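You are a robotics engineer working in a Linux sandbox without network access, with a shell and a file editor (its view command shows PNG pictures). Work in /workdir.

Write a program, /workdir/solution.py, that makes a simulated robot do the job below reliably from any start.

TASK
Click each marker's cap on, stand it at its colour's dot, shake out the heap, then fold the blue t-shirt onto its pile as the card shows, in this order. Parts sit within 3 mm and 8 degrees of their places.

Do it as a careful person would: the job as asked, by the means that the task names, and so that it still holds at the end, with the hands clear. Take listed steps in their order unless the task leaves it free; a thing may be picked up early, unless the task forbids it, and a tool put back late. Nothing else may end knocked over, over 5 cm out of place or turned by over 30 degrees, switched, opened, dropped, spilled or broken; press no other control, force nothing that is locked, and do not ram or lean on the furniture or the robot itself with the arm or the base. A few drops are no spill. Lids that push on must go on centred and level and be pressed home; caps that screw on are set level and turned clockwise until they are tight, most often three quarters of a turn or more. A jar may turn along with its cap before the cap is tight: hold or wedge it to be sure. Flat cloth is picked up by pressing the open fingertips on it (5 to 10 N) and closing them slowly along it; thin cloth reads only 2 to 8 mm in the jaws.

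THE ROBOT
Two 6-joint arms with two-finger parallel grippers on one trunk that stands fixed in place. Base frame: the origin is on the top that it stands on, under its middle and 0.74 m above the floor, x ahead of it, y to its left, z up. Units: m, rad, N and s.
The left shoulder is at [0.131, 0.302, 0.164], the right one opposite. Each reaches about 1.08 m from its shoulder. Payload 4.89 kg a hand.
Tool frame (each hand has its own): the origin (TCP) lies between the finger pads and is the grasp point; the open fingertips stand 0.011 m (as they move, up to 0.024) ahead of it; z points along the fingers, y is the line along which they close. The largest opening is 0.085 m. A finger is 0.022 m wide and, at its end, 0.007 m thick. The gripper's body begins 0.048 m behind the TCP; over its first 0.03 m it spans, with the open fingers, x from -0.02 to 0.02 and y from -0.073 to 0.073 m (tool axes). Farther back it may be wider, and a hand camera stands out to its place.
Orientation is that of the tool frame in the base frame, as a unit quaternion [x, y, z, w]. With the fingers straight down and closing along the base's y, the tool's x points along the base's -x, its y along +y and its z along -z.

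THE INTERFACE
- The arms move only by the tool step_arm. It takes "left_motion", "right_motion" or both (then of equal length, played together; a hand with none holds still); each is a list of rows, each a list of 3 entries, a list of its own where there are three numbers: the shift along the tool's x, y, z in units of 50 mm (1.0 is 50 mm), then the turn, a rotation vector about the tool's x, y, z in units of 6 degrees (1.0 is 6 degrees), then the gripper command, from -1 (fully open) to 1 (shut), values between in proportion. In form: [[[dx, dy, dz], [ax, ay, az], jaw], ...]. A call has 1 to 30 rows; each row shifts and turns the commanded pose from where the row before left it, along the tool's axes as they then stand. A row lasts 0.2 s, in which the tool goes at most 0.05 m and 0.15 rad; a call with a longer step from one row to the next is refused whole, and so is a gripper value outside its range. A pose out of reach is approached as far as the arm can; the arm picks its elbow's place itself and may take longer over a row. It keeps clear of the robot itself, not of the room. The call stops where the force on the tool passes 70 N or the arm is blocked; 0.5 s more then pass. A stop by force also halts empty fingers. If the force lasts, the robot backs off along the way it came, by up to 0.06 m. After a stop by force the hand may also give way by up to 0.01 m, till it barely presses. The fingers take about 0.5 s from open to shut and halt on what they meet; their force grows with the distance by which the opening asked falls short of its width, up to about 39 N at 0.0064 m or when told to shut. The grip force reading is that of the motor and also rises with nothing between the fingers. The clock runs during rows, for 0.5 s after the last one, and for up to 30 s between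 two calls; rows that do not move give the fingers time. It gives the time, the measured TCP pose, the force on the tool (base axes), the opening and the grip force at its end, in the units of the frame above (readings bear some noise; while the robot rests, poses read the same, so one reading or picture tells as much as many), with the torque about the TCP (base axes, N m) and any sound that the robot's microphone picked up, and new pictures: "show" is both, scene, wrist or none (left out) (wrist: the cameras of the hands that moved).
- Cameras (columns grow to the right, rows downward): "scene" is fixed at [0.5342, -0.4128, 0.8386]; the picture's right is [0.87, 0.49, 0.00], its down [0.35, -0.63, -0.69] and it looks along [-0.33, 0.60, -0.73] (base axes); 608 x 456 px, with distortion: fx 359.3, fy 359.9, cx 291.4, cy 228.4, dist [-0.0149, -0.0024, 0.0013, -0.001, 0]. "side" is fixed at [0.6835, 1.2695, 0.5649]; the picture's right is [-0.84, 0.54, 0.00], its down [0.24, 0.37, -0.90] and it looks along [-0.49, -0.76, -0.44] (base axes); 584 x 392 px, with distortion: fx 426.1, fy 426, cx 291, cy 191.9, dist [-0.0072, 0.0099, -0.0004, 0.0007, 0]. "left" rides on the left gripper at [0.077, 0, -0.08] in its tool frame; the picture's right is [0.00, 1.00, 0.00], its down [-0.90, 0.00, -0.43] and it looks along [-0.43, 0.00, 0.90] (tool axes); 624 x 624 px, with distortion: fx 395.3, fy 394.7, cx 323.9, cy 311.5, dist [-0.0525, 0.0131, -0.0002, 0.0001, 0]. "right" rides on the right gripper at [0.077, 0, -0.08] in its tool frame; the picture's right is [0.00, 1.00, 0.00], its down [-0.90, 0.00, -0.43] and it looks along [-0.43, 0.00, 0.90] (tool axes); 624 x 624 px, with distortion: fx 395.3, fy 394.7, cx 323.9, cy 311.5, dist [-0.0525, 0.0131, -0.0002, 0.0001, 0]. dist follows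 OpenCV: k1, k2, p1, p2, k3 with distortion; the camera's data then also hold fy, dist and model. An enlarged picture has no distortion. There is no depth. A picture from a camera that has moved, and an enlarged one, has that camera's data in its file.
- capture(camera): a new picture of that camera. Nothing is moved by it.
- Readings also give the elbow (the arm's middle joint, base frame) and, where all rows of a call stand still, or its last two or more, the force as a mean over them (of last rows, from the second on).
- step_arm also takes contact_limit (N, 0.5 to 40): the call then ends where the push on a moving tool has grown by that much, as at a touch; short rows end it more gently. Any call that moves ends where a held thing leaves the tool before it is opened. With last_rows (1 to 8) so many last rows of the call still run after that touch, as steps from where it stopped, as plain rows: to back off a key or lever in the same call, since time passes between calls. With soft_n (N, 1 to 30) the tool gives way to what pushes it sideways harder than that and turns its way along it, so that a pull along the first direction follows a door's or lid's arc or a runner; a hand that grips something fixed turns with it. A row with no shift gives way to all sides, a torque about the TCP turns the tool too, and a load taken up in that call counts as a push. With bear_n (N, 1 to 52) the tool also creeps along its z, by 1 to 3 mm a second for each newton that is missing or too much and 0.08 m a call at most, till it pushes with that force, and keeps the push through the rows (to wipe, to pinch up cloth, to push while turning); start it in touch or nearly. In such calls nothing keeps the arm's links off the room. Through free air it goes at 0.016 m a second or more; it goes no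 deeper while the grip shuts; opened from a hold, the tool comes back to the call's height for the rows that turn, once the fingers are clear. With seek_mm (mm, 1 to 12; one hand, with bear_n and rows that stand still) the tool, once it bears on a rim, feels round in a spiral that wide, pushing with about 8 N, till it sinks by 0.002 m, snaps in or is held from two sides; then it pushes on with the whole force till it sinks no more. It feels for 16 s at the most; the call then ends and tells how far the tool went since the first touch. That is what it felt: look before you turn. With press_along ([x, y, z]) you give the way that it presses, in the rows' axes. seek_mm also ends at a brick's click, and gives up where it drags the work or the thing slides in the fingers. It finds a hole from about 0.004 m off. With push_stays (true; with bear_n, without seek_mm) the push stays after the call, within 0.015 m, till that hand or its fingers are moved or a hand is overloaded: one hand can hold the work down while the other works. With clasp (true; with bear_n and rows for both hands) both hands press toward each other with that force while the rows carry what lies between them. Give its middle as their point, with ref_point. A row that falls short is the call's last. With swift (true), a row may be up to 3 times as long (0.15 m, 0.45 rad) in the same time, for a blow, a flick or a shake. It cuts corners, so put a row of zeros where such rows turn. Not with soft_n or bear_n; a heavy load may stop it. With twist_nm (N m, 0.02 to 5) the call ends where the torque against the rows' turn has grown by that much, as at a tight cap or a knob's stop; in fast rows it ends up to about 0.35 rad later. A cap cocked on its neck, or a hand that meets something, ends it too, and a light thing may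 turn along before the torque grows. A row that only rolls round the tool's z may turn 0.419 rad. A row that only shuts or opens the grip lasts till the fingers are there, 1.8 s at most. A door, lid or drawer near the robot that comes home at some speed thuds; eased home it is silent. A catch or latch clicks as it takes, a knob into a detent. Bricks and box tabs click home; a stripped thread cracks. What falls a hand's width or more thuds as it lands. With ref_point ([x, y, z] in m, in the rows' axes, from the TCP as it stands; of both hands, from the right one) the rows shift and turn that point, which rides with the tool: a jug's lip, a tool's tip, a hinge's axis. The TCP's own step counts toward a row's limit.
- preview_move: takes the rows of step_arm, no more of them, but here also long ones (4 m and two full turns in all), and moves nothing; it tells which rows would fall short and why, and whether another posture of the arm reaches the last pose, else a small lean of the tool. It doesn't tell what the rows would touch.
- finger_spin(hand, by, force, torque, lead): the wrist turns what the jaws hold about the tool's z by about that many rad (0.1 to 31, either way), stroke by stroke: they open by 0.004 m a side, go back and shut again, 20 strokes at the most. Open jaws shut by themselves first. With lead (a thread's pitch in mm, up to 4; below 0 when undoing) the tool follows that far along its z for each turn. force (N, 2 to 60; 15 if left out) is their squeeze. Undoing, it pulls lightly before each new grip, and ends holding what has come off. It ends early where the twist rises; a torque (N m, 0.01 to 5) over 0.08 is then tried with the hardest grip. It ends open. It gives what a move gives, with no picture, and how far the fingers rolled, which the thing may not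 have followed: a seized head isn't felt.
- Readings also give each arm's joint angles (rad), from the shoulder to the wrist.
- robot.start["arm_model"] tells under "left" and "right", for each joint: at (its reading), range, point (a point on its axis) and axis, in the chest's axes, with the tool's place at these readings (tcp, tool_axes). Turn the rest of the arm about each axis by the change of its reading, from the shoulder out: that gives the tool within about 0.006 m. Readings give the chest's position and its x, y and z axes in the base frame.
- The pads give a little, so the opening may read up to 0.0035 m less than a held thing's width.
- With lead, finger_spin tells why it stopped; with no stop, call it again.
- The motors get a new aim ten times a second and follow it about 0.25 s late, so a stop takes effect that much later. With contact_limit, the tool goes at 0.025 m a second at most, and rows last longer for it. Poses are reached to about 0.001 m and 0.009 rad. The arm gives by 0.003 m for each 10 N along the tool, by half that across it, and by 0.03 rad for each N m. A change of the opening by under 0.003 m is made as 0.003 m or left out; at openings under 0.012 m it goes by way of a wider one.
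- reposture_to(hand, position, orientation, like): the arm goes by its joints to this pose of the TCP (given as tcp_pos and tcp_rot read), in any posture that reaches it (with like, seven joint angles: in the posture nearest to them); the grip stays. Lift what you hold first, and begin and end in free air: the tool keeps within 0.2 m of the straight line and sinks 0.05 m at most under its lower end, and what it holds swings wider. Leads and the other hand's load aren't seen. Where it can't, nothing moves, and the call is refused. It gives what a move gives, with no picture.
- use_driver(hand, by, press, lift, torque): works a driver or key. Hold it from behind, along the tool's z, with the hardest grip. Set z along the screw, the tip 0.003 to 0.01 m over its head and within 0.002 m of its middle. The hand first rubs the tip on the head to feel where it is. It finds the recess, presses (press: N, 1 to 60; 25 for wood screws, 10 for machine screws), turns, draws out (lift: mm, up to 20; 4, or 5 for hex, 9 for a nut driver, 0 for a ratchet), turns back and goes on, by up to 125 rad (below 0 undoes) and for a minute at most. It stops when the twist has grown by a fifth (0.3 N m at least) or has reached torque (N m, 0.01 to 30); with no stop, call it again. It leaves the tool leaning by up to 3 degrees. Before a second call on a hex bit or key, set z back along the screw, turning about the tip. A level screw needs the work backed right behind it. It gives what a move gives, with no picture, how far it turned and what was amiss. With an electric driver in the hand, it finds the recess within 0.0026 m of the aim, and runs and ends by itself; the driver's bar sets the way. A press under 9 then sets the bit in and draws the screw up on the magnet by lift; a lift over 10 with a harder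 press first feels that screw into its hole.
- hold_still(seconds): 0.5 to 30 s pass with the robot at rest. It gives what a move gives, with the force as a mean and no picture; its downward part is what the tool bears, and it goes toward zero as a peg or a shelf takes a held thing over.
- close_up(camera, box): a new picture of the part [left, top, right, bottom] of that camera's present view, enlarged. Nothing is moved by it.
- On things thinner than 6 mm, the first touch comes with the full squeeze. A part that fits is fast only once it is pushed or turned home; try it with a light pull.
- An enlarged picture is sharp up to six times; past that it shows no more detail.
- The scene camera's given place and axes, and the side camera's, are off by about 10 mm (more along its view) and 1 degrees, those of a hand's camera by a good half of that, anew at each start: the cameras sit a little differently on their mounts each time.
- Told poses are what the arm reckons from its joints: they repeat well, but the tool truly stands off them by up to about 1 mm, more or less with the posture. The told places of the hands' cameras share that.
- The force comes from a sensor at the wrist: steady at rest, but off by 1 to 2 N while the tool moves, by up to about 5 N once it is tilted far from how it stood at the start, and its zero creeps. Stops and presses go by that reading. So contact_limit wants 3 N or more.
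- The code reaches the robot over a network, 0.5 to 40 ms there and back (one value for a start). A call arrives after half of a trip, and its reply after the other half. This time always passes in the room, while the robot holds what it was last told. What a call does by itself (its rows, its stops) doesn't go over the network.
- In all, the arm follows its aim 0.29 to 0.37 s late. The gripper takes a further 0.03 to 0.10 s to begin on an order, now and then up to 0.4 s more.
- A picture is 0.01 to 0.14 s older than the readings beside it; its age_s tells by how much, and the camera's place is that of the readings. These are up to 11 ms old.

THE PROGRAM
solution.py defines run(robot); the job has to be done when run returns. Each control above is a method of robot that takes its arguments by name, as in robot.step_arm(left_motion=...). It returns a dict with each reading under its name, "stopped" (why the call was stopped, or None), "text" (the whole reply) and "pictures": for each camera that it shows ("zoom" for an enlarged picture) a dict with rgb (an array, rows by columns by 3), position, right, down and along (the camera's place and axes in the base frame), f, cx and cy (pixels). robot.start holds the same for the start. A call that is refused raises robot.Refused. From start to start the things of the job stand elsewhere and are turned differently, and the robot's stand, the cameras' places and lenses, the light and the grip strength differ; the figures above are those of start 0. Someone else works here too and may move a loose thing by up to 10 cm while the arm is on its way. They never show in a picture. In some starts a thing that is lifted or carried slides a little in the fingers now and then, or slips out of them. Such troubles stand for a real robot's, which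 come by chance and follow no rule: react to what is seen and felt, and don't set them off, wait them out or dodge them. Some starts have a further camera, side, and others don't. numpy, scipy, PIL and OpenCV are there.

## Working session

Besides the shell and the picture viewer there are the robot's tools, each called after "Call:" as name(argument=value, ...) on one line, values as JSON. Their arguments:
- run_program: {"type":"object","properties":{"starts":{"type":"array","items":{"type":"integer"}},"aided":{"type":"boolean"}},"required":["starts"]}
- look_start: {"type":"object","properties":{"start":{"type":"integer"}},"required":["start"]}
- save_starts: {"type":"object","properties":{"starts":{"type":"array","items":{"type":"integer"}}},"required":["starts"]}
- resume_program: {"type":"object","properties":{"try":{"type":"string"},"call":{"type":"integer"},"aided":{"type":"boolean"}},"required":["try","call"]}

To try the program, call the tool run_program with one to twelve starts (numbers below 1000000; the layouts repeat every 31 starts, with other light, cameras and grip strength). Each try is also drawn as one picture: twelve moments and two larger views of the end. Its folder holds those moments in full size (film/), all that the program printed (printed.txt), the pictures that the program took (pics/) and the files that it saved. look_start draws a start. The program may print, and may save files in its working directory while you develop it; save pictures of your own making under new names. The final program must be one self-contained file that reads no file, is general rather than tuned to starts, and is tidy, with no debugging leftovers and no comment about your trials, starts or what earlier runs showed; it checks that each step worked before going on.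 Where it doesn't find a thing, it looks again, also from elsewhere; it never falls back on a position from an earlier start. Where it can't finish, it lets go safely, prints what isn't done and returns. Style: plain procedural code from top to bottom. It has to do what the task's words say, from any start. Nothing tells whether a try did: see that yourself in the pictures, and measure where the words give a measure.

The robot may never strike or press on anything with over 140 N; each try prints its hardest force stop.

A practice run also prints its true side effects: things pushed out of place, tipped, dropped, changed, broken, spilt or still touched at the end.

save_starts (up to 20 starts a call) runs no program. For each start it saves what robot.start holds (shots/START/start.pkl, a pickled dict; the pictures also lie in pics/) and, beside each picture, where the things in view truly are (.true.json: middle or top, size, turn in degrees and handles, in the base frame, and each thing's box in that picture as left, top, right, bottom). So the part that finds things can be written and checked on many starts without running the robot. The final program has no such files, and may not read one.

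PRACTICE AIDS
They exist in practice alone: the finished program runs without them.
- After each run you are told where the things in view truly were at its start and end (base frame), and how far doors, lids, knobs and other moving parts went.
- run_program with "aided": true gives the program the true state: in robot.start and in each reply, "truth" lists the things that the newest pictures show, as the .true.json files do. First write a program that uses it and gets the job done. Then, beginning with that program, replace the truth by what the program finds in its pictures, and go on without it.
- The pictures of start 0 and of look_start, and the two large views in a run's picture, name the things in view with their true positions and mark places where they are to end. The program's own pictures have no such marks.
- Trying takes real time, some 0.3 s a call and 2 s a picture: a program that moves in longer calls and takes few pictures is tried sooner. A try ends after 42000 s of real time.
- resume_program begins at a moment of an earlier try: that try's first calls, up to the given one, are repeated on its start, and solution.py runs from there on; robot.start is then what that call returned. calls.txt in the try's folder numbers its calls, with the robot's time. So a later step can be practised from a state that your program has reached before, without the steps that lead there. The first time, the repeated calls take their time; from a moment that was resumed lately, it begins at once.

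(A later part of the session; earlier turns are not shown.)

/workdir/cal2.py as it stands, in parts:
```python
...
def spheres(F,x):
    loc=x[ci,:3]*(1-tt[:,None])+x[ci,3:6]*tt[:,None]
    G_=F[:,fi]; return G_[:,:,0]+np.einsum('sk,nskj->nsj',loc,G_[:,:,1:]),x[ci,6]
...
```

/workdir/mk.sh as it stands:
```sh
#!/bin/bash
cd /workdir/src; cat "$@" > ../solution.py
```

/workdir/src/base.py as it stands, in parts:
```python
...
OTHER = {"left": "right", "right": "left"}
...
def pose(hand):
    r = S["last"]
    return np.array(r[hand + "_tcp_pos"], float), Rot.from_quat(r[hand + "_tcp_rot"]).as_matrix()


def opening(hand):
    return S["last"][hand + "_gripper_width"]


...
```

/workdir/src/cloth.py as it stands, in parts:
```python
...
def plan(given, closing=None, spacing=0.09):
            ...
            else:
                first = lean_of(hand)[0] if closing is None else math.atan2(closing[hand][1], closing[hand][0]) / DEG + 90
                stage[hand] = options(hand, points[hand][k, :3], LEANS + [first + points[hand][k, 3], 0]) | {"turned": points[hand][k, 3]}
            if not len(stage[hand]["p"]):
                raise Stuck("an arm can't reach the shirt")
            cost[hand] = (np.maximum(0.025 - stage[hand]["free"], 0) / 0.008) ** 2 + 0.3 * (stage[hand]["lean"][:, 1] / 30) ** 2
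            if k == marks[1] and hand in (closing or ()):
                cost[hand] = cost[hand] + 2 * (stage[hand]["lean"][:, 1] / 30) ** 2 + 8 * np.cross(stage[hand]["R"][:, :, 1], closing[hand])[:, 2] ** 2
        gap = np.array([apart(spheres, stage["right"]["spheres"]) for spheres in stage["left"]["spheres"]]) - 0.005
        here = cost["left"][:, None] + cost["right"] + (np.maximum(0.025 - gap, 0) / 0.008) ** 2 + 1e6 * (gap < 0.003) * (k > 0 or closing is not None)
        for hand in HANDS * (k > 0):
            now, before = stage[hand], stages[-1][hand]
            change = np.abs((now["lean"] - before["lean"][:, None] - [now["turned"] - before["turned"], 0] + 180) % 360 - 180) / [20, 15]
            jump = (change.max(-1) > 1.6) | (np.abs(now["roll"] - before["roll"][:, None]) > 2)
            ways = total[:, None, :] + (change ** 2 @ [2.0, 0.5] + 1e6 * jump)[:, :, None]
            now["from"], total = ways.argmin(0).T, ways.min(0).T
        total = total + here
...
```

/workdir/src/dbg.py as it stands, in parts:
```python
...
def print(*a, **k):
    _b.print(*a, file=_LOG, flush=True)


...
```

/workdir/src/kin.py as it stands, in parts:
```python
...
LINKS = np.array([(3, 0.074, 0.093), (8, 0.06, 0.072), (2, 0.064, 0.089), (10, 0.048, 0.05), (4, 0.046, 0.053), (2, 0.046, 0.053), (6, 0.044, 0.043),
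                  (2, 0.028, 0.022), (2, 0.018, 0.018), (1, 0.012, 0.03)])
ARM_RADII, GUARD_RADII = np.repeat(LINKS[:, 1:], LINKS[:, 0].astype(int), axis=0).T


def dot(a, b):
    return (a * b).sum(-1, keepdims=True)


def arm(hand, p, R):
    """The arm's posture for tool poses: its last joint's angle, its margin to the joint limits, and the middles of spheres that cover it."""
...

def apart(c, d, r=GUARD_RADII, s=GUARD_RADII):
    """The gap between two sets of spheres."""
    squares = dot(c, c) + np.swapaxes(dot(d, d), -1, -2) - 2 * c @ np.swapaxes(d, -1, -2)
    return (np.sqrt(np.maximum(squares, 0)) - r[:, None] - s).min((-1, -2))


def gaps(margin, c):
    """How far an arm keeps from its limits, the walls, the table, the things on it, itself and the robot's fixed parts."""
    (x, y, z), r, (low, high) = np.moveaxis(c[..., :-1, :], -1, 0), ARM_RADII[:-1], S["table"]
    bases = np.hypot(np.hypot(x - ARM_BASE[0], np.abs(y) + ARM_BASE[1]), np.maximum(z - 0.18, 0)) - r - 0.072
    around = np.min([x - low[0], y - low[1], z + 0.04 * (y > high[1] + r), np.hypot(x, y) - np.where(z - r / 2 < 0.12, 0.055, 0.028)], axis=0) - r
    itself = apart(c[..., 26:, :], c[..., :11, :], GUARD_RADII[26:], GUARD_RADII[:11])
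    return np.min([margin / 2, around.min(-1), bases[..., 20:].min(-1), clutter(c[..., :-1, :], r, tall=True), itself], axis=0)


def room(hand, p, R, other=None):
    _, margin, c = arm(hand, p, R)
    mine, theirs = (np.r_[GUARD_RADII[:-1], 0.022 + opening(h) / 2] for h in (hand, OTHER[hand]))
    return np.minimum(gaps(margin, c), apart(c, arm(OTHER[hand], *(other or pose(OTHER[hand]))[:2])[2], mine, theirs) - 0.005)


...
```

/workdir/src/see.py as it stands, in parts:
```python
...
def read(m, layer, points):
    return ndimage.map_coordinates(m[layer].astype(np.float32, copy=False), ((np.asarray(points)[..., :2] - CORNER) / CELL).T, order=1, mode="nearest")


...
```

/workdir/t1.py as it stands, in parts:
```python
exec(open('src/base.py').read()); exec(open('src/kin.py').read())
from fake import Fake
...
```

```bash
cd /workdir && cat meet.py top.py both.py both2.py pile.py dry3.py trace.py; cat fake.py; ls runs/046_start0 runs/048_start0 runs/033_start2; python meet.py
```

```text
from tsee import *
import re
names=sum([[f'{n}{k}' for k in range(int(c))] for n,c in zip(['shoulder','upper','elbow','fore','w1','w2','hand','cam','body','tip'],LINKS[:,0])],[])
for f in sorted(glob.glob('runs/*/log.txt')):
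    for l in open(f):
        if 'would meet' in l and '[[' in l:
            P=eval(l[l.index('[['):]); c={}
            for h,p in zip(HANDS,P): c[h]=arm(h,np.array(p[:3]),Rot.from_quat(p[3:]).as_matrix())[2]
            D=np.linalg.norm(c['left'][:,None]-c['right'],axis=-1)-GUARD_RADII[:,None]-GUARD_RADII
            o=np.argsort(D.ravel())[:4]
            print(f[5:-8],re.search(r'(\w+) hand out',l).group(1),re.search(r'meet ([^;]*)',l).group(1),[(names[k//len(names)],names[k%len(names)],round(D.ravel()[k],3)) for k in o])
"""top views of kept pictures: top.py [-z] glob..."""
from tsee import *
args=sys.argv[1:]; zoom=1.0
if args[0].startswith('-'): zoom=float(args.pop(0)[1:])
ims=[]
for f in [f for a in args for f in sorted(glob.glob('runs/'+a+'.pkl'))]:
    d=pickle.load(open(f,'rb')); setup(d); views=d['views']
    m=cloth_map(views[::-1],0.005)
    if m is None: continue
    c=(m['points'].min(0)+m['points'].max(0))/2; half=max(np.ptp(m['points'],axis=0).max()/2+0.03,0.17)
    n=int(390*zoom); g=np.dstack([*np.meshgrid(c[0]+np.linspace(-half,half,n),c[1]+np.linspace(-half,half,n),indexing='ij'),np.full((n,n),0.06 if 'pile' in f else 0.005)])
    im=np.zeros((n,n,3),np.uint8)
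    for v in views:
        ok=warp(v,g,255-255*v['hidden'])==255; im[ok]=warp(v,g)[ok]
    im=np.ascontiguousarray(im[:,:,::-1]); t=d['truth'] or {}
    r=cv2.minAreaRect((m['points']*1000).astype(np.float32))
    for k,s in enumerate([f[5:-4].replace('start',''),f"top {t.get('top_z')} open {t.get('lies_open')} {min(r[1]):.0f}x{max(r[1]):.0f}"]): cv2.putText(im,s,(3,13+14*k),0,0.42,(0,255,255),1)
    ims.append(im)
sheet(ims,'tmp/a.png',min(len(ims),max(1,int(4/zoom))),int(390*zoom))
"""both.py run [zoom]: the run's sheet beside its top views"""
import cv2,glob,numpy as np,sys,os
r=sys.argv[1]
os.system(f"python top.py -{sys.argv[2] if len(sys.argv)>2 else 1.0} '{r}*/v*'")
a=cv2.imread('tmp/a.png'); f=glob.glob(f'runs/{r}*/sheet.png')
if f:
    b=cv2.imread(f[0]); w=max(a.shape[1],b.shape[1]); pad=lambda x: np.pad(x,((0,0),(0,w-x.shape[1]),(0,0)))
    cv2.imwrite('tmp/a.png',np.vstack([pad(b),pad(a)]))
os.system(f"grep -h -v -e '^   truth' -e pressed runs/{r}*/log.txt | cut -c1-210; grep -h '^   truth' runs/{r}*/log.txt | tail -1; tail -qn1 runs/{r}*/calls.txt")
import cv2,numpy as np,sys,glob
a=[cv2.imread('/workdir/tmp/a.png')]+[cv2.imread(f) for r in sys.argv[1:] for f in sorted(glob.glob(f'/workdir/runs/{r}*/sheet.png'))]
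w=max(x.shape[1] for x in a); cv2.imwrite('/workdir/tmp/a.png',np.vstack([np.pad(x,((0,0),(0,w-x.shape[1]),(0,0))) for x in a]))
"""pile.py run...: hang picture, top view and oblique view of the pile"""
import cv2,glob,numpy as np,sys,os,pickle
rows=[]
for r in sys.argv[1:]:
  for d in sorted(glob.glob(f'runs/{r}*')):
    f=sorted(glob.glob(d+'/v*pile.pkl'))
    if not f: os.system(f"tail -8 {d}/log.txt | cut -c1-200"); continue
    p=pickle.load(open(f[-1],'rb')); t=p['truth'] or {}
    a=np.ascontiguousarray(p['views'][0]['rgb'][60:420,140:500,::-1]); b=cv2.imread(d+'/oblique.png')[60:420,140:500]
    cv2.putText(a,f"{d[5:]} top {t.get('top_z')}",(3,14),0,0.45,(0,255,255),1)
    rows+=[a,b]
    os.system(f"grep -h -e CRASH -e Stuck -e stopped -e '##' {d}/log.txt | cut -c1-200; grep -h '^   truth' {d}/log.txt | tail -1")
rows+=[np.zeros_like(rows[0])]*(-len(rows)%4)
cv2.imwrite('tmp/a.png',np.vstack([np.hstack(rows[i:i+4]) for i in range(0,len(rows),4)]))
"""kinematic dry run of a resumed experiment: dry3.py pkl run..."""
import sys, os, pickle, numpy as np
from fake import Fake
from scipy.spatial.transform import Rotation as Rot
d=pickle.load(open('runs/'+sys.argv[1],'rb'))
for n in sys.argv[2:]:
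    os.environ['RUN']=n
    G={}
    exec(open('solution.py').read(),G)
    f=Fake(0,G); f.thick=0.003
    for h,(p,R) in d['poses'].items():
        for r in (f.r,f.start): r[h+'_tcp_pos']=p.tolist(); r[h+'_tcp_rot']=Rot.from_matrix(R).as_quat().tolist()
    G['keep']=lambda tag,views: None
    G['film']=lambda *a: None
    G['say']=lambda t='': print('!!',t) if t.startswith('pinch') else None
    G['print']=lambda *a: print('!!',*a)
    G['run'](f)
    print('!! time',f.r['time'])
import sys, os, pickle, numpy as np
from fake import Fake
from scipy.spatial.transform import Rotation as Rot
np.set_printoptions(precision=3,suppress=True,linewidth=200)
d=pickle.load(open('runs/'+sys.argv[1],'rb')); os.environ['RUN']=sys.argv[2]; want=int(sys.argv[3])
G={}
exec(open('solution.py').read(),G)
f=Fake(0,G); f.thick=0.003
for h,(p,R) in d['poses'].items():
    for r in (f.r,f.start): r[h+'_tcp_pos']=p.tolist(); r[h+'_tcp_rot']=Rot.from_matrix(R).as_quat().tolist()
G['keep']=lambda tag,views: None
G['film']=G['say']=G['print']=lambda *a: None
play=G['play']; n=[0]
def spy(paths,**kw):
    n[0]+=1
    if n[0]==want:
        for h,path in paths.items():
            for k,(p,R,*w) in enumerate(path):
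                roll,mg,c=G['arm'](h,p,R)
                itself=G['apart'](c[26:],c[:11],G['GUARD_RADII'][26:],G['GUARD_RADII'][:11])
                print(h,k,p,round(np.degrees(np.arctan2(-R[0,1],R[1,1]))+180),round(np.degrees(np.arcsin(R[2,0]))),'roll %.2f margin %.3f gaps %.3f itself %.3f'%(roll,mg,G['gaps'](mg,c),itself))
    return play(paths,**kw)
G['play']=spy
G['run'](f)
import pickle, json, glob, numpy as np, math
from scipy.spatial.transform import Rotation as Rot
class Fake:
    """kinematic dry run"""
    class Refused(Exception): pass
    def __init__(s,n=0,G=None):
        s.start=pickle.load(open(f'shots/{n}/start.pkl','rb')); s.G=G
        T={}
        for f in glob.glob(f'shots/{n}/pics/*.true.json'):
            for t in json.load(open(f))['things']: T[t['name']+str(t['centre'])]=t
        s.start['truth']=list(T.values())
        s.r=dict(s.start); s.n=0; s.hook=None; s.thick=0.0188
    def step_arm(s,left_motion=None,right_motion=None,swift=False,**kw):
        r=dict(s.r); s.n+=1; G=s.G
        M={h:m for h,m in (('left',left_motion),('right',right_motion)) if m}
        n=len(list(M.values())[0]); assert n<=30 and all(len(m)==n for m in M.values())
        P={h:np.array(r[h+'_tcp_pos'],float) for h in ('left','right')}; R={h:Rot.from_quat(r[h+'_tcp_rot']).as_matrix() for h in P}
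        worst={}
        if kw.get('contact_limit')==3 and len(M)==2: n=min(n,14)
        for k in range(n):
            for h in M:
                d,a,j=M[h][k]; m=3 if swift else 1
                assert np.linalg.norm(d)<=1.0001*m,(d,)
                assert np.linalg.norm(a)*math.radians(6)<=0.1501*m or (abs(a[0])+abs(a[1])<1e-6 and abs(a[2])*math.radians(6)<0.419),(a,)
                old=G['arm'](h,P[h],R[h])[0]
                P[h]=P[h]+R[h]@np.array(d)*0.05; R[h]=R[h]@Rot.from_rotvec(np.array(a)*math.radians(6)).as_matrix()
                if abs(G['arm'](h,P[h],R[h])[0]-old)>1: print('!! roll wrap',s.n,h,k)
                r[h+'_gripper_width']=max(s.thick,(1-j)/2*0.085)
            for h in M:
                o=G['OTHER'][h]
                for key,v in dict(gaps=G['gaps'](*G['arm'](h,P[h],R[h])[1:]),other=G['apart'](G['arm'](h,P[h],R[h])[2],G['arm'](o,P[o],R[o])[2])-0.01).items():
                    if v<worst.get((h,key),(0.004,))[0]: worst[(h,key)]=(round(float(v),3),k)
        for h in M:
            r[h+'_tcp_pos']=P[h].round(4).tolist(); r[h+'_tcp_rot']=Rot.from_matrix(R[h]).as_quat().tolist()
        if worst: print(f'!! call {s.n} ({n} rows) close',worst,{h:P[h].round(2).tolist() for h in M})
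        r['time']=round(r['time']+0.2*n+0.5,1); r['stopped']='touch' if kw.get('contact_limit')==3 and len(M)==2 else None; r['text']='click'; s.r=r
        return r
    def hold_still(s,seconds):
        s.r=dict(s.r); s.r['time']+=seconds; return s.r
    def capture(s,camera):
        camera=camera
        return dict(pictures={camera:s.start["pictures"]["left"]},truth=s.start['truth'],stopped=None)
    def close_up(s,camera,box):
        return dict(pictures={'zoom':s.start['pictures'][camera]},stopped=None)
runs/033_start2:
calls.txt
film.png
log.txt
oblique.png
printed.txt
sheet.png
solution.py
v01_pile.pkl

runs/046_start0:
calls.txt
film.png
log.txt
printed.txt
sheet.png
solution.py
v01_flat.pkl

runs/048_start0:
calls.txt
film.png
log.txt
printed.txt
sheet.png
solution.py
014_start32 right the robot's body [('shoulder0', 'tip0', np.float64(0.362)), ('shoulder1', 'tip0', np.float64(0.381)), ('shoulder0', 'hand5', np.float64(0.382)), ('shoulder0', 'body1', np.float64(0.396))]
014_start32 right the robot's body [('shoulder0', 'tip0', np.float64(0.362)), ('shoulder1', 'tip0', np.float64(0.381)), ('shoulder0', 'hand5', np.float64(0.382)), ('shoulder0', 'body1', np.float64(0.396))]
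014_start49 right the robot's body [('shoulder0', 'tip0', np.float64(0.363)), ('shoulder1', 'tip0', np.float64(0.382)), ('shoulder0', 'hand5', np.float64(0.383)), ('shoulder0', 'body1', np.float64(0.396))]
014_start49 right the robot's body [('shoulder0', 'tip0', np.float64(0.363)), ('shoulder1', 'tip0', np.float64(0.382)), ('shoulder0', 'hand5', np.float64(0.382)), ('shoulder0', 'body1', np.float64(0.396))]
014_start56 right the robot's body [('fore0', 'elbow1', np.float64(0.433)), ('fore1', 'elbow1', np.float64(0.455)), ('elbow0', 'elbow1', np.float64(0.458)), ('fore2', 'elbow1', np.float64(0.48))]
014_start56 right the robot's body [('fore0', 'elbow1', np.float64(0.433)), ('fore1', 'elbow1', np.float64(0.455)), ('elbow0', 'elbow1', np.float64(0.458)), ('fore2', 'elbow1', np.float64(0.48))]
014_start56 right the robot's body [('fore0', 'elbow1', np.float64(0.433)), ('fore1', 'elbow1', np.float64(0.455)), ('elbow0', 'elbow1', np.float64(0.458)), ('fore2', 'elbow1', np.float64(0.48))]
014_start56 right the robot's body [('fore0', 'elbow1', np.float64(0.438)), ('fore1', 'elbow1', np.float64(0.46)), ('elbow0', 'elbow1', np.float64(0.463)), ('fore2', 'elbow1', np.float64(0.485))]
014_start56 right the robot's body [('fore0', 'elbow1', np.float64(0.387)), ('fore1', 'elbow1', np.float64(0.408)), ('elbow0', 'elbow1', np.float64(0.411)), ('fore2', 'elbow1', np.float64(0.432))]
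015_start31 left the robot's body [('upper5', 'hand0', np.float64(0.044)), ('upper4', 'hand0', np.float64(0.053)), ('upper5', 'w21', np.float64(0.057)), ('upper4', 'w21', np.float64(0.061))]
015_start31 left the robot's body [('upper5', 'hand0', np.float64(0.026)), ('upper6', 'hand0', np.float64(0.037)), ('elbow1', 'hand0', np.float64(0.038)), ('upper5', 'w21', np.float64(0.039))]
015_start31 left the robot's body [('elbow0', 'cam1', np.float64(0.234)), ('fore0', 'cam1', np.float64(0.246)), ('upper7', 'cam1', np.float64(0.256)), ('elbow0', 'cam0', np.float64(0.27))]
015_start31 left the robot's body [('elbow0', 'cam1', np.float64(0.235)), ('fore0', 'cam1', np.float64(0.246)), ('upper7', 'cam1', np.float64(0.257)), ('elbow0', 'cam0', np.float64(0.271))]
015_start31 right the other arm [('elbow0', 'cam1', np.float64(-0.018)), ('upper7', 'cam1', np.float64(0.002)), ('elbow0', 'cam0', np.float64(0.021)), ('elbow1', 'cam1', np.float64(0.023))]
015_start32 left the robot's body [('elbow0', 'hand0', np.float64(0.066)), ('upper6', 'hand0', np.float64(0.082)), ('upper5', 'hand0', np.float64(0.086)), ('elbow0', 'w21', np.float64(0.087))]
015_start33 left the other arm [('elbow1', 'cam1', np.float64(-0.005)), ('elbow1', 'hand4', np.float64(0.002)), ('elbow1', 'hand3', np.float64(0.004)), ('elbow1', 'cam0', np.float64(0.004))]
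015_start33 left the other arm [('elbow1', 'cam1', np.float64(-0.004)), ('elbow1', 'hand4', np.float64(0.001)), ('elbow1', 'hand3', np.float64(0.003)), ('elbow1', 'cam0', np.float64(0.004))]
015_start33 left the robot's body [('fore0', 'cam1', np.float64(0.271)), ('elbow0', 'cam1', np.float64(0.279)), ('fore1', 'cam1', np.float64(0.297)), ('upper7', 'cam1', np.float64(0.308))]
015_start33 left the other arm [('elbow1', 'cam1', np.float64(-0.003)), ('elbow1', 'cam0', np.float64(0.022)), ('elbow1', 'hand4', np.float64(0.031)), ('elbow1', 'hand3', np.float64(0.035))]
015_start33 left the other arm [('elbow1', 'cam1', np.float64(-0.004)), ('elbow1', 'hand4', np.float64(0.001)), ('elbow1', 'hand3', np.float64(0.003)), ('elbow1', 'cam0', np.float64(0.004))]
015_start33 left the other arm [('elbow1', 'cam1', np.float64(-0.005)), ('elbow1', 'hand4', np.float64(0.005)), ('elbow1', 'cam0', np.float64(0.006)), ('elbow1', 'hand3', np.float64(0.008))]
015_start33 left the other arm [('elbow1', 'cam1', np.float64(-0.001)), ('elbow1', 'hand4', np.float64(0.002)), ('elbow1', 'hand3', np.float64(0.004)), ('elbow1', 'cam0', np.float64(0.006))]
015_start33 left the other arm [('elbow0', 'elbow1', np.float64(-0.007)), ('upper7', 'elbow1', np.float64(-0.001)), ('upper7', 'upper7', np.float64(0.025)), ('elbow0', 'upper7', np.float64(0.028))]
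015_start33 left the other arm [('elbow0', 'elbow1', np.float64(-0.007)), ('upper7', 'elbow1', np.float64(-0.001)), ('upper7', 'upper7', np.float64(0.025)), ('elbow0', 'upper7', np.float64(0.028))]
015_start34 left the other arm [('elbow1', 'cam1', np.float64(-0.006)), ('elbow1', 'hand4', np.float64(-0.0)), ('elbow1', 'cam0', np.float64(0.002)), ('elbow1', 'hand3', np.float64(0.002))]
015_start34 left the other arm [('elbow1', 'cam1', np.float64(-0.006)), ('elbow1', 'hand4', np.float64(-0.0)), ('elbow1', 'hand3', np.float64(0.002)), ('elbow1', 'cam0', np.float64(0.002))]
015_start34 left the robot's body [('upper5', 'hand0', np.float64(0.043)), ('upper4', 'hand0', np.float64(0.049)), ('upper4', 'hand1', np.float64(0.054)), ('upper2', 'cam1', np.float64(0.055))]
015_start34 left the robot's body [('upper5', 'hand0', np.float64(0.037)), ('upper4', 'hand0', np.float64(0.046)), ('upper4', 'hand1', np.float64(0.049)), ('upper2', 'cam1', np.float64(0.051))]
015_start34 left the robot's body [('elbow0', 'cam1', np.float64(0.21)), ('upper7', 'cam1', np.float64(0.229)), ('fore0', 'cam1', np.float64(0.235)), ('elbow1', 'cam1', np.float64(0.245))]
015_start34 left the robot's body [('elbow0', 'cam1', np.float64(0.21)), ('upper7', 'cam1', np.float64(0.229)), ('fore0', 'cam1', np.float64(0.235)), ('elbow1', 'cam1', np.float64(0.245))]
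015_start34 right the other arm [('elbow0', 'cam1', np.float64(0.004)), ('elbow1', 'cam1', np.float64(0.009)), ('upper7', 'cam1', np.float64(0.012)), ('upper6', 'cam1', np.float64(0.034))]
015_start34 left the robot's body [('elbow1', 'hand0', np.float64(0.077)), ('elbow0', 'w21', np.float64(0.083)), ('upper5', 'w21', np.float64(0.083)), ('elbow0', 'hand0', np.float64(0.084))]
015_start34 left the robot's body [('elbow1', 'hand0', np.float64(0.041)), ('upper5', 'w21', np.float64(0.048)), ('upper5', 'hand0', np.float64(0.052)), ('upper6', 'hand0', np.float64(0.053))]
015_start34 left the robot's body [('elbow1', 'hand0', np.float64(0.038)), ('upper5', 'w21', np.float64(0.042)), ('upper5', 'hand0', np.float64(0.043)), ('upper6', 'hand0', np.float64(0.049))]
015_start45 left the other arm [('elbow1', 'w13', np.float64(0.011)), ('elbow1', 'w20', np.float64(0.021)), ('upper2', 'body0', np.float64(0.035)), ('elbow1', 'w12', np.float64(0.042))]
026_start2 left the other arm [('w13', 'tip0', np.float64(0.033)), ('w13', 'body1', np.float64(0.044)), ('w20', 'tip0', np.float64(0.051)), ('w20', 'body1', np.float64(0.053))]
048_start0 left the other arm [('shoulder2', 'tip0', np.float64(0.029)), ('shoulder2', 'hand5', np.float64(0.03)), ('upper2', 'hand5', np.float64(0.03)), ('upper2', 'hand4', np.float64(0.03))]
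049_start0 left the other arm [('upper2', 'hand5', np.float64(0.023)), ('upper2', 'hand4', np.float64(0.026)), ('shoulder2', 'tip0', np.float64(0.027)), ('upper3', 'hand3', np.float64(0.03))]
```

```bash
cd /workdir && python - <<'E'
import re
s=open('src/kin.py').read()
s=s.replace('''ARM_RADII, GUARD_RADII = np.repeat(LINKS[:, 1:], LINKS[:, 0].astype(int), axis=0).T
''','''ARM_RADII, GUARD_RADII = np.repeat(LINKS[:, 1:], LINKS[:, 0].astype(int), axis=0).T
OWN_GUARDS = GUARD_RADII[:, None] + GUARD_RADII
GUARDS = OWN_GUARDS + 0.005
GUARDS[:29, [34, -1]] += 0.028
GUARDS = np.maximum(GUARDS, GUARDS.T)
''')
s=s.replace('''def apart(c, d, r=GUARD_RADII, s=GUARD_RADII):
    """The gap between two sets of spheres."""''','''def apart(c, d, guards=GUARDS):
    """The gap between two sets of spheres; by default, those of the two arms."""''')
s=s.replace("return (np.sqrt(np.maximum(squares, 0)) - r[:, None] - s).min((-1, -2))","return (np.sqrt(np.maximum(squares, 0)) - guards).min((-1, -2))")
s=s.replace("apart(c[..., 26:, :], c[..., :11, :], GUARD_RADII[26:], GUARD_RADII[:11])","apart(c[..., 26:, :], c[..., :11, :], OWN_GUARDS[26:, :11])")
s=s.replace('''    mine, theirs = (np.r_[GUARD_RADII[:-1], 0.022 + opening(h) / 2] for h in (hand, OTHER[hand]))
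    return np.minimum(gaps(margin, c), apart(c, arm(OTHER[hand], *(other or pose(OTHER[hand]))[:2])[2], mine, theirs) - 0.005)''','''    return np.minimum(gaps(margin, c), apart(c, arm(OTHER[hand], *(other or pose(OTHER[hand]))[:2])[2]))''')
open('src/kin.py','w').write(s)
s=open('src/cloth.py').read()
s=s.replace('for spheres in stage["left"]["spheres"]]) - 0.005','for spheres in stage["left"]["spheres"]])')
open('src/cloth.py','w').write(s)
s=open('src/f3.py').read()
s=s.replace('{48:','{50:').replace(' 49:',' 51:')
open('src/f3.py','w').write(s)
s=open('fake.py').read()
s=s.replace("R[o])[2])-0.01)","R[o])[2]))")
open('fake.py','w').write(s)
E
python -c "
import numpy as np
c=[3,8,2,10,4,2,6,2,2,1];print(np.cumsum(c))"
./mk.sh base.py kin.py cam.py dbg.py rods.py markers.py cloth.py see.py fold.py f3.py; time python dry3.py 046_start0/v01_flat.pkl 50 51; cat runs/048_start0/log.txt | cut -c1-400; cat tsee.py
```

```text
[ 3 11 13 23 27 29 35 37 39 40]
!! right (np.float64(0.015793561825081327), np.float64(-0.16708584910504976)) 0.06608584910504976
!! left (np.float64(0.33114999999999994), np.float64(-0.251764)) 0.150764
!! pinch right [0.176 0.295 0.001] [119.  30.] left [0.043 0.594 0.001] [314.  45.] cost 25
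!! right (np.float64(0.01825749147440141), np.float64(0.16012825525831187)) 0.059128255258311876
!! left (np.float64(0.34715429552989363), np.float64(0.2208483617023202)) 0.1198483617023202
!! pinch right [0.498 0.348 0.001] [99.  0.] left [0.508 0.682 0.001] [64. -0.] cost 2
!! time 38.1
!! right (np.float64(0.015793561825081327), np.float64(-0.16708584910504976)) 0.06208584910504976
!! left (np.float64(0.3173), np.float64(-0.23962799999999992)) 0.13462799999999991
!! pinch right [0.176 0.295 0.001] [119.  30.] left [0.058 0.582 0.001] [314.  45.] cost 27
!! right (np.float64(0.01825749147440141), np.float64(0.16012825525831187)) 0.05512825525831187
!! left (np.float64(0.32697972926152785), np.float64(0.21770757566484766)) 0.11270757566484767
!! pinch right [0.498 0.348 0.001] [99.  0.] left [0.508 0.662 0.001] [64. -0.] cost 1
!! time 38.3
right (np.float64(0.015793561825081327), np.float64(-0.16708584910504976)) 0.06608584910504976
left (np.float64(0.33114999999999994), np.float64(-0.251764)) 0.150764
[pressed] t=138.2 wall=158 | l [0.042, 0.596, 0.027] F[0.3, -1.9, 13.0] w0.0237 | r [0.176, 0.296, 0.025] F[0.7, -0.9, 8.1] w0.0239
[pinch right [0.177 0.297 0.003] [299.  -0.] left [0.044 0.595 0.002] [114. -30.] cost 16] t=140.1 wall=175 | l [0.043, 0.597, 0.028] F[2.3, 1.3, 12.6] w0.0016 | r [0.177, 0.296, 0.026] F[1.4, 1.5, 9.9] w0.0023
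   ## step_arm left hand out of reach, approached as far as the arm can: row 11 (row 11: the arm would meet the other arm; short by 0.013 m and 0.07 rad) [[0.2, 0.625, 0.159, 0.88, 0.476, 0.016, -0.009], [0.25, 0.3, 0.082, 0.905, -0.338, -0.243, -0.087]]
CRASH     ~^^
  File "solution.py", line 1390, in job
    fold_side(m, lie, -1)
    ~~~~~~~~~^^^^^^^^^^^^
  File "solution.py", line 1379, in fold_side
    lay(pinch(m, tracks, {"right": out, "left": off_cuff}), 0.025)
    ~~~^^^^^^^^^^^^^^^^^^^^^^^^^^^^^^^^^^^^^^^^^^^^^^^^^^^^^^^^^^^
  File "solution.py", line 1064, in lay
    follow(carry, step)
    ~~~~~~^^^^^^^^^^^^^
  File "solution.py", line 1049, in follow
    reply = go(*sum(legs, []), step=step, **kw)
  File "solution.py", line 140, in go
    return play(through(list(stops) or [goal], step, turn), **kw)
  File "solution.py", line 120, in play
    raise Stuck("an arm fell short of its goal")
<run_path>.Stuck: an arm fell short of its goal

[end] t=142.9 wall=200 | l [0.2, 0.625, 0.159] F[-0.2, -0.1, -0.3] w0.0016 | r [0.25, 0.3, 0.082] F[0.2, 1.3, -0.4] w0.0021
import sys, pickle, numpy as np, time, glob, cv2
from tools import sheet
G={}
exec(''.join(open('src/'+f).read() for f in ['base.py','kin.py','cam.py','rods.py','markers.py','cloth.py','see.py']),G)
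globals().update(G)
np.set_printoptions(precision=3,suppress=True,linewidth=200)
class R_: start=pickle.load(open('shots/0/start.pkl','rb'))
begin(R_)
def setup(d):
    S['shift']=d['shift']; S['table']=np.array([[-0.33,-0.63],[0.52,0.80]])+d['shift'][:2]
    S['last']=dict(S['last'])
    for h,(p,R) in d['poses'].items():
        S['last'][h+'_tcp_pos']=p; S['last'][h+'_tcp_rot']=Rot.from_matrix(R).as_quat()
def draw(m,marks=(),text='',box=None):
    im=np.ascontiguousarray(m['rgb'][:,:,::-1]); im[(np.abs(m['outside'])<0.0012)&m['seen']]=(255,255,255)
    for pts,col in marks:
        for p in np.reshape(pts,(-1,3)): cv2.circle(im,tuple(((p[:2]-CORNER)/CELL).round().astype(int)[::-1].tolist()),1,col,-1)
    lo=((np.array(box or [-0.1,0.18])+[0,S['shift'][1]]-CORNER)/CELL).astype(int)
    im=im[lo[0]:lo[0]+360,lo[1]:lo[1]+340].copy()
    for k,t in enumerate(text.split('\n')): cv2.putText(im,t,(3,13+14*k),0,0.42,(0,255,255),1)
    return im
if __name__=='__main__':
    ims=[]
    for f in [f for a in sys.argv[1:] for f in sorted(glob.glob(a))]:
        d=pickle.load(open(f,'rb')); setup(d)
        views=d.get('views') or [dict(d['v'],hidden=hidden_in(d['v'],True))]
        t=time.time(); m=cloth_map(views,0.003); t1=time.time()
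        if m is None: print(f,'none'); continue
        res=[(match(m,*side_piece(s)),s) for s in (1,-1)]
        (lie,miss),s=max(res,key=lambda r:agreement(r[0][1],0.008))
        e=outline([1,-1])[0]; l2,m2=refine(m,lie,e)
        txt=f"{f[5:].replace('start','')[:-4]} s{s} {[round(agreement(r[0][1],0.008),2) for r in res]}\nflat {agreement(m2,0.012):.2f} print {print_area(m)*1e4:.0f} ang {lie[2]/DEG:.0f}"
        print(txt.replace('\n',' '),f'{t1-t:.1f} {time.time()-t1:.1f}')
        ims.append(draw(m,[(on_shirt(lie,*e.T),(0,0,255))],txt))
    sheet(ims,'tmp/a.png',4,340)
real	0m5.533s
user	0m6.173s
sys	0m0.328s
```

Call:
resume_program(try="046_start0", call=58, aided=true)

```text
start 0: the program ran to its end; ended at 171 s after 30 calls; force stops 0; side effects: none; picture: runs/050_start0/film.png
truly, at the start (base frame, m): red marker middle [0.34, -0.121, 0.017], turned 105.0 degrees; yellow marker middle [0.45, -0.121, 0.017], turned 105.0 degrees; green marker middle [0.285, -0.121, 0.017], turned 105.0 degrees; purple marker middle [0.395, -0.121, 0.017], turned 105.0 degrees; red marker cap middle [0.172, -0.002, 0.019], turned 171.0 degrees; yellow marker cap middle [0.1, -0.115, 0.019], turned -92.0 degrees; green marker cap middle [0.25, -0.17, 0.019], turned -82.0 degrees; purple marker cap middle [0.097, -0.161, 0.019], turned 22.0 degrees; blue t-shirt middle [0.051, 0.949, -0.005], its own corners (two of the hem, then the upper outer ends) [[0.031, 0.87, -0.038], [0.028, 0.948, -0.039], [0.151, 0.946, -0.039], [-0.032, 0.903, -0.037]], the middle of its top edge [0.12, 1.029, -0.038], 17% lying open; folded blue t-shirt middle [0.35, 0.081, 0.04], turned 91.0 degrees; folded blue t-shirt middle [0.342, 0.076, 0.019], turned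 89.0 degrees; class board middle [0.285, -0.002, 0.011], turned 90.0 degrees
truly, at the end (base frame, m): red marker middle [0.34, -0.121, 0.017], turned 105.0 degrees; yellow marker middle [0.45, -0.121, 0.017], turned 105.0 degrees; green marker middle [0.285, -0.121, 0.017], turned 105.0 degrees; purple marker middle [0.395, -0.121, 0.017], turned 105.0 degrees; red marker cap middle [0.172, -0.002, 0.019], turned 171.0 degrees; yellow marker cap middle [0.1, -0.115, 0.019], turned -92.0 degrees; green marker cap middle [0.25, -0.17, 0.019], turned -82.0 degrees; purple marker cap middle [0.097, -0.161, 0.019], turned 22.0 degrees; blue t-shirt middle [0.304, 0.549, 0.008], its own corners (two of the hem, then the upper outer ends) [[0.393, 0.307, 0.016], [0.311, 0.307, 0.007], [0.314, 0.617, 0.014], [0.269, 0.686, 0.035]], the middle of its top edge [0.266, 0.765, 0.002], 51% lying open; folded blue t-shirt middle [0.35, 0.081, 0.04], turned 91.0 degrees
```

Call:
resume_program(try="046_start0", call=58, aided=true)

```text
start 0: the program ran to its end; ended at 168 s after 18 calls; force stops 0; side effects: none; picture: runs/051_start0/film.png
truly, at the start (base frame, m): red marker middle [0.34, -0.121, 0.017], turned 105.0 degrees; yellow marker middle [0.45, -0.121, 0.017], turned 105.0 degrees; green marker middle [0.285, -0.121, 0.017], turned 105.0 degrees; purple marker middle [0.395, -0.121, 0.017], turned 105.0 degrees; red marker cap middle [0.172, -0.002, 0.019], turned 171.0 degrees; yellow marker cap middle [0.1, -0.115, 0.019], turned -92.0 degrees; green marker cap middle [0.25, -0.17, 0.019], turned -82.0 degrees; purple marker cap middle [0.097, -0.161, 0.019], turned 22.0 degrees; blue t-shirt middle [0.051, 0.949,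 -0.005], its own corners (two of the hem, then the upper outer ends) [[0.031, 0.87, -0.038], [0.028, 0.948, -0.039], [0.151, 0.946, -0.039], [-0.032, 0.903, -0.037]], the middle of its top edge [0.12, 1.029, -0.038], 17% lying open; folded blue t-shirt middle [0.35, 0.081, 0.04], turned 91.0 degrees; folded blue t-shirt middle [0.342, 0.076, 0.019], turned 89.0 degrees; class board middle [0.285, -0.002, 0.011], turned 90.0 degrees
truly, at the end (base frame, m): red marker middle [0.34, -0.121, 0.017], turned 105.0 degrees; yellow marker middle [0.45, -0.121, 0.017], turned 105.0 degrees; green marker middle [0.285, -0.121, 0.017], turned 105.0 degrees; purple marker middle [0.395, -0.121, 0.017], turned 105.0 degrees; red marker cap middle [0.172, -0.002, 0.019], turned 171.0 degrees; yellow marker cap middle [0.1, -0.115, 0.019], turned -92.0 degrees; green marker cap middle [0.25, -0.17, 0.019], turned -82.0 degrees; purple marker cap middle [0.097, -0.161, 0.019], turned 22.0 degrees; blue t-shirt middle [0.296, 0.541, 0.008], its own corners (two of the hem, then the upper outer ends) [[0.4, 0.306, 0.008], [0.31, 0.302, 0.006], [0.273, 0.582, 0.018], [0.255, 0.677, 0.016]], the middle of its top edge [0.248, 0.752, 0.002], 50% lying open; folded blue t-shirt middle [0.35, 0.081, 0.04], turned 91.0 degrees
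```

```bash
cd /workdir; python top.py -1.0 '046*/v*' '05*/v*'; python both2.py 050; grep -h -v pressed runs/05[01]*/log.txt | cut -c1-250
```

```text
right (np.float64(0.015793561825081327), np.float64(-0.16708584910504976)) 0.06608584910504976
left (np.float64(0.33114999999999994), np.float64(-0.251764)) 0.150764
[pinch right [0.176 0.296 0.002] [119.  30.] left [0.043 0.595 0.002] [315.  45.] cost 25] t=131.0 wall=878 | l [0.037, 0.602, 0.027] F[0.3, -0.1, 17.4] w0.0021 | r [0.177, 0.294, 0.028] F[1.6, 2.3, 7.8] w0.0021
[one] t=141.6 wall=965 | l [0.311, 0.576, 0.53] F[-0.1, 0.0, -0.2] w0.0849 | r [0.42, -0.06, 0.279] F[-0.5, 0.7, 0.1] w0.0851
   truth one {'corners': [[0.492, 0.324, 0.013], [0.526, 0.714, -0.001], [0.208, 0.769, 0.002], [0.245, 0.282, 0.004]], 'top_z': 0.032, 'own_corners': [[0.49, 0.322, 0.002], [0.31, 0.307, 0.007], [0.327, 0.622, 0.026], [0.54, 0.703, -0.018]], 'lies_o
right (np.float64(0.01325187030876771), np.float64(0.15327670384668546)) 0.052276703846685466
left (np.float64(0.34802841671518897), np.float64(0.22098444530269676)) 0.11998444530269677
[pinch right [0.492 0.343 0.003] [99. -0.] left [0.509 0.684 0.003] [64.  0.] cost 1] t=153.3 wall=1003 | l [0.509, 0.684, 0.026] F[-1.4, 0.4, 14.1] w0.0021 | r [0.492, 0.343, 0.026] F[-1.5, -0.6, 10.8] w0.0023
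[strip] t=171.2 wall=1087 | l [-0.097, 0.901, 0.3] F[0.2, -0.2, -0.3] w0.0851 | r [0.317, 0.329, 0.39] F[0.5, 0.0, -0.3] w0.0849
   truth strip {'corners': [[0.441, 0.316, 0.007], [0.359, 0.767, 0.005], [0.206, 0.768, 0.002], [0.246, 0.283, 0.002]], 'top_z': 0.04, 'own_corners': [[0.393, 0.307, 0.016], [0.311, 0.307, 0.007], [0.314, 0.617, 0.014], [0.269, 0.686, 0.035]], 'lies
right (np.float64(0.015793561825081327), np.float64(-0.16708584910504976)) 0.06208584910504976
left (np.float64(0.3173), np.float64(-0.23962799999999992)) 0.13462799999999991
[pinch right [0.176 0.296 0.002] [119.  30.] left [0.058 0.583 0.002] [314.  45.] cost 27] t=131.2 wall=32 | l [0.052, 0.59, 0.026] F[1.4, 0.3, 17.6] w0.0021 | r [0.177, 0.294, 0.028] F[1.3, 1.1, 7.3] w0.0021
[one] t=140.1 wall=87 | l [0.311, 0.576, 0.529] F[0.4, 0.0, -0.5] w0.0851 | r [0.42, -0.06, 0.28] F[-0.1, 0.7, -0.2] w0.0851
   truth one {'corners': [[0.492, 0.324, 0.013], [0.527, 0.714, -0.002], [0.207, 0.766, 0.002], [0.244, 0.283, 0.003]], 'top_z': 0.041, 'own_corners': [[0.491, 0.322, 0.002], [0.305, 0.304, 0.007], [0.302, 0.605, 0.017], [0.54, 0.703, -0.019]], 'lies
right (np.float64(0.011275674879224356), np.float64(0.15296904880568668)) 0.047969048805686684
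left (np.float64(0.32697972926152785), np.float64(0.21770757566484766)) 0.11270757566484767
[pinch right [0.492 0.341 0.003] [99.  0.] left [0.508 0.662 0.003] [63.  1.] cost 1] t=150.9 wall=115 | l [0.508, 0.663, 0.026] F[-0.5, 1.1, 13.3] w0.0028 | r [0.492, 0.341, 0.026] F[-2.7, -1.1, 11.5] w0.0023
[strip] t=167.7 wall=204 | l [-0.1, 0.901, 0.301] F[-0.1, -0.1, -0.8] w0.0851 | r [0.318, 0.328, 0.391] F[0.3, -0.1, 0.0] w0.0851
   truth strip {'corners': [[0.445, 0.317, 0.003], [0.329, 0.759, 0.009], [0.165, 0.718, 0.015], [0.248, 0.282, 0.002]], 'top_z': 0.04, 'own_corners': [[0.4, 0.306, 0.008], [0.31, 0.302, 0.006], [0.273, 0.582, 0.018], [0.255, 0.677, 0.016]], 'lies_op
```

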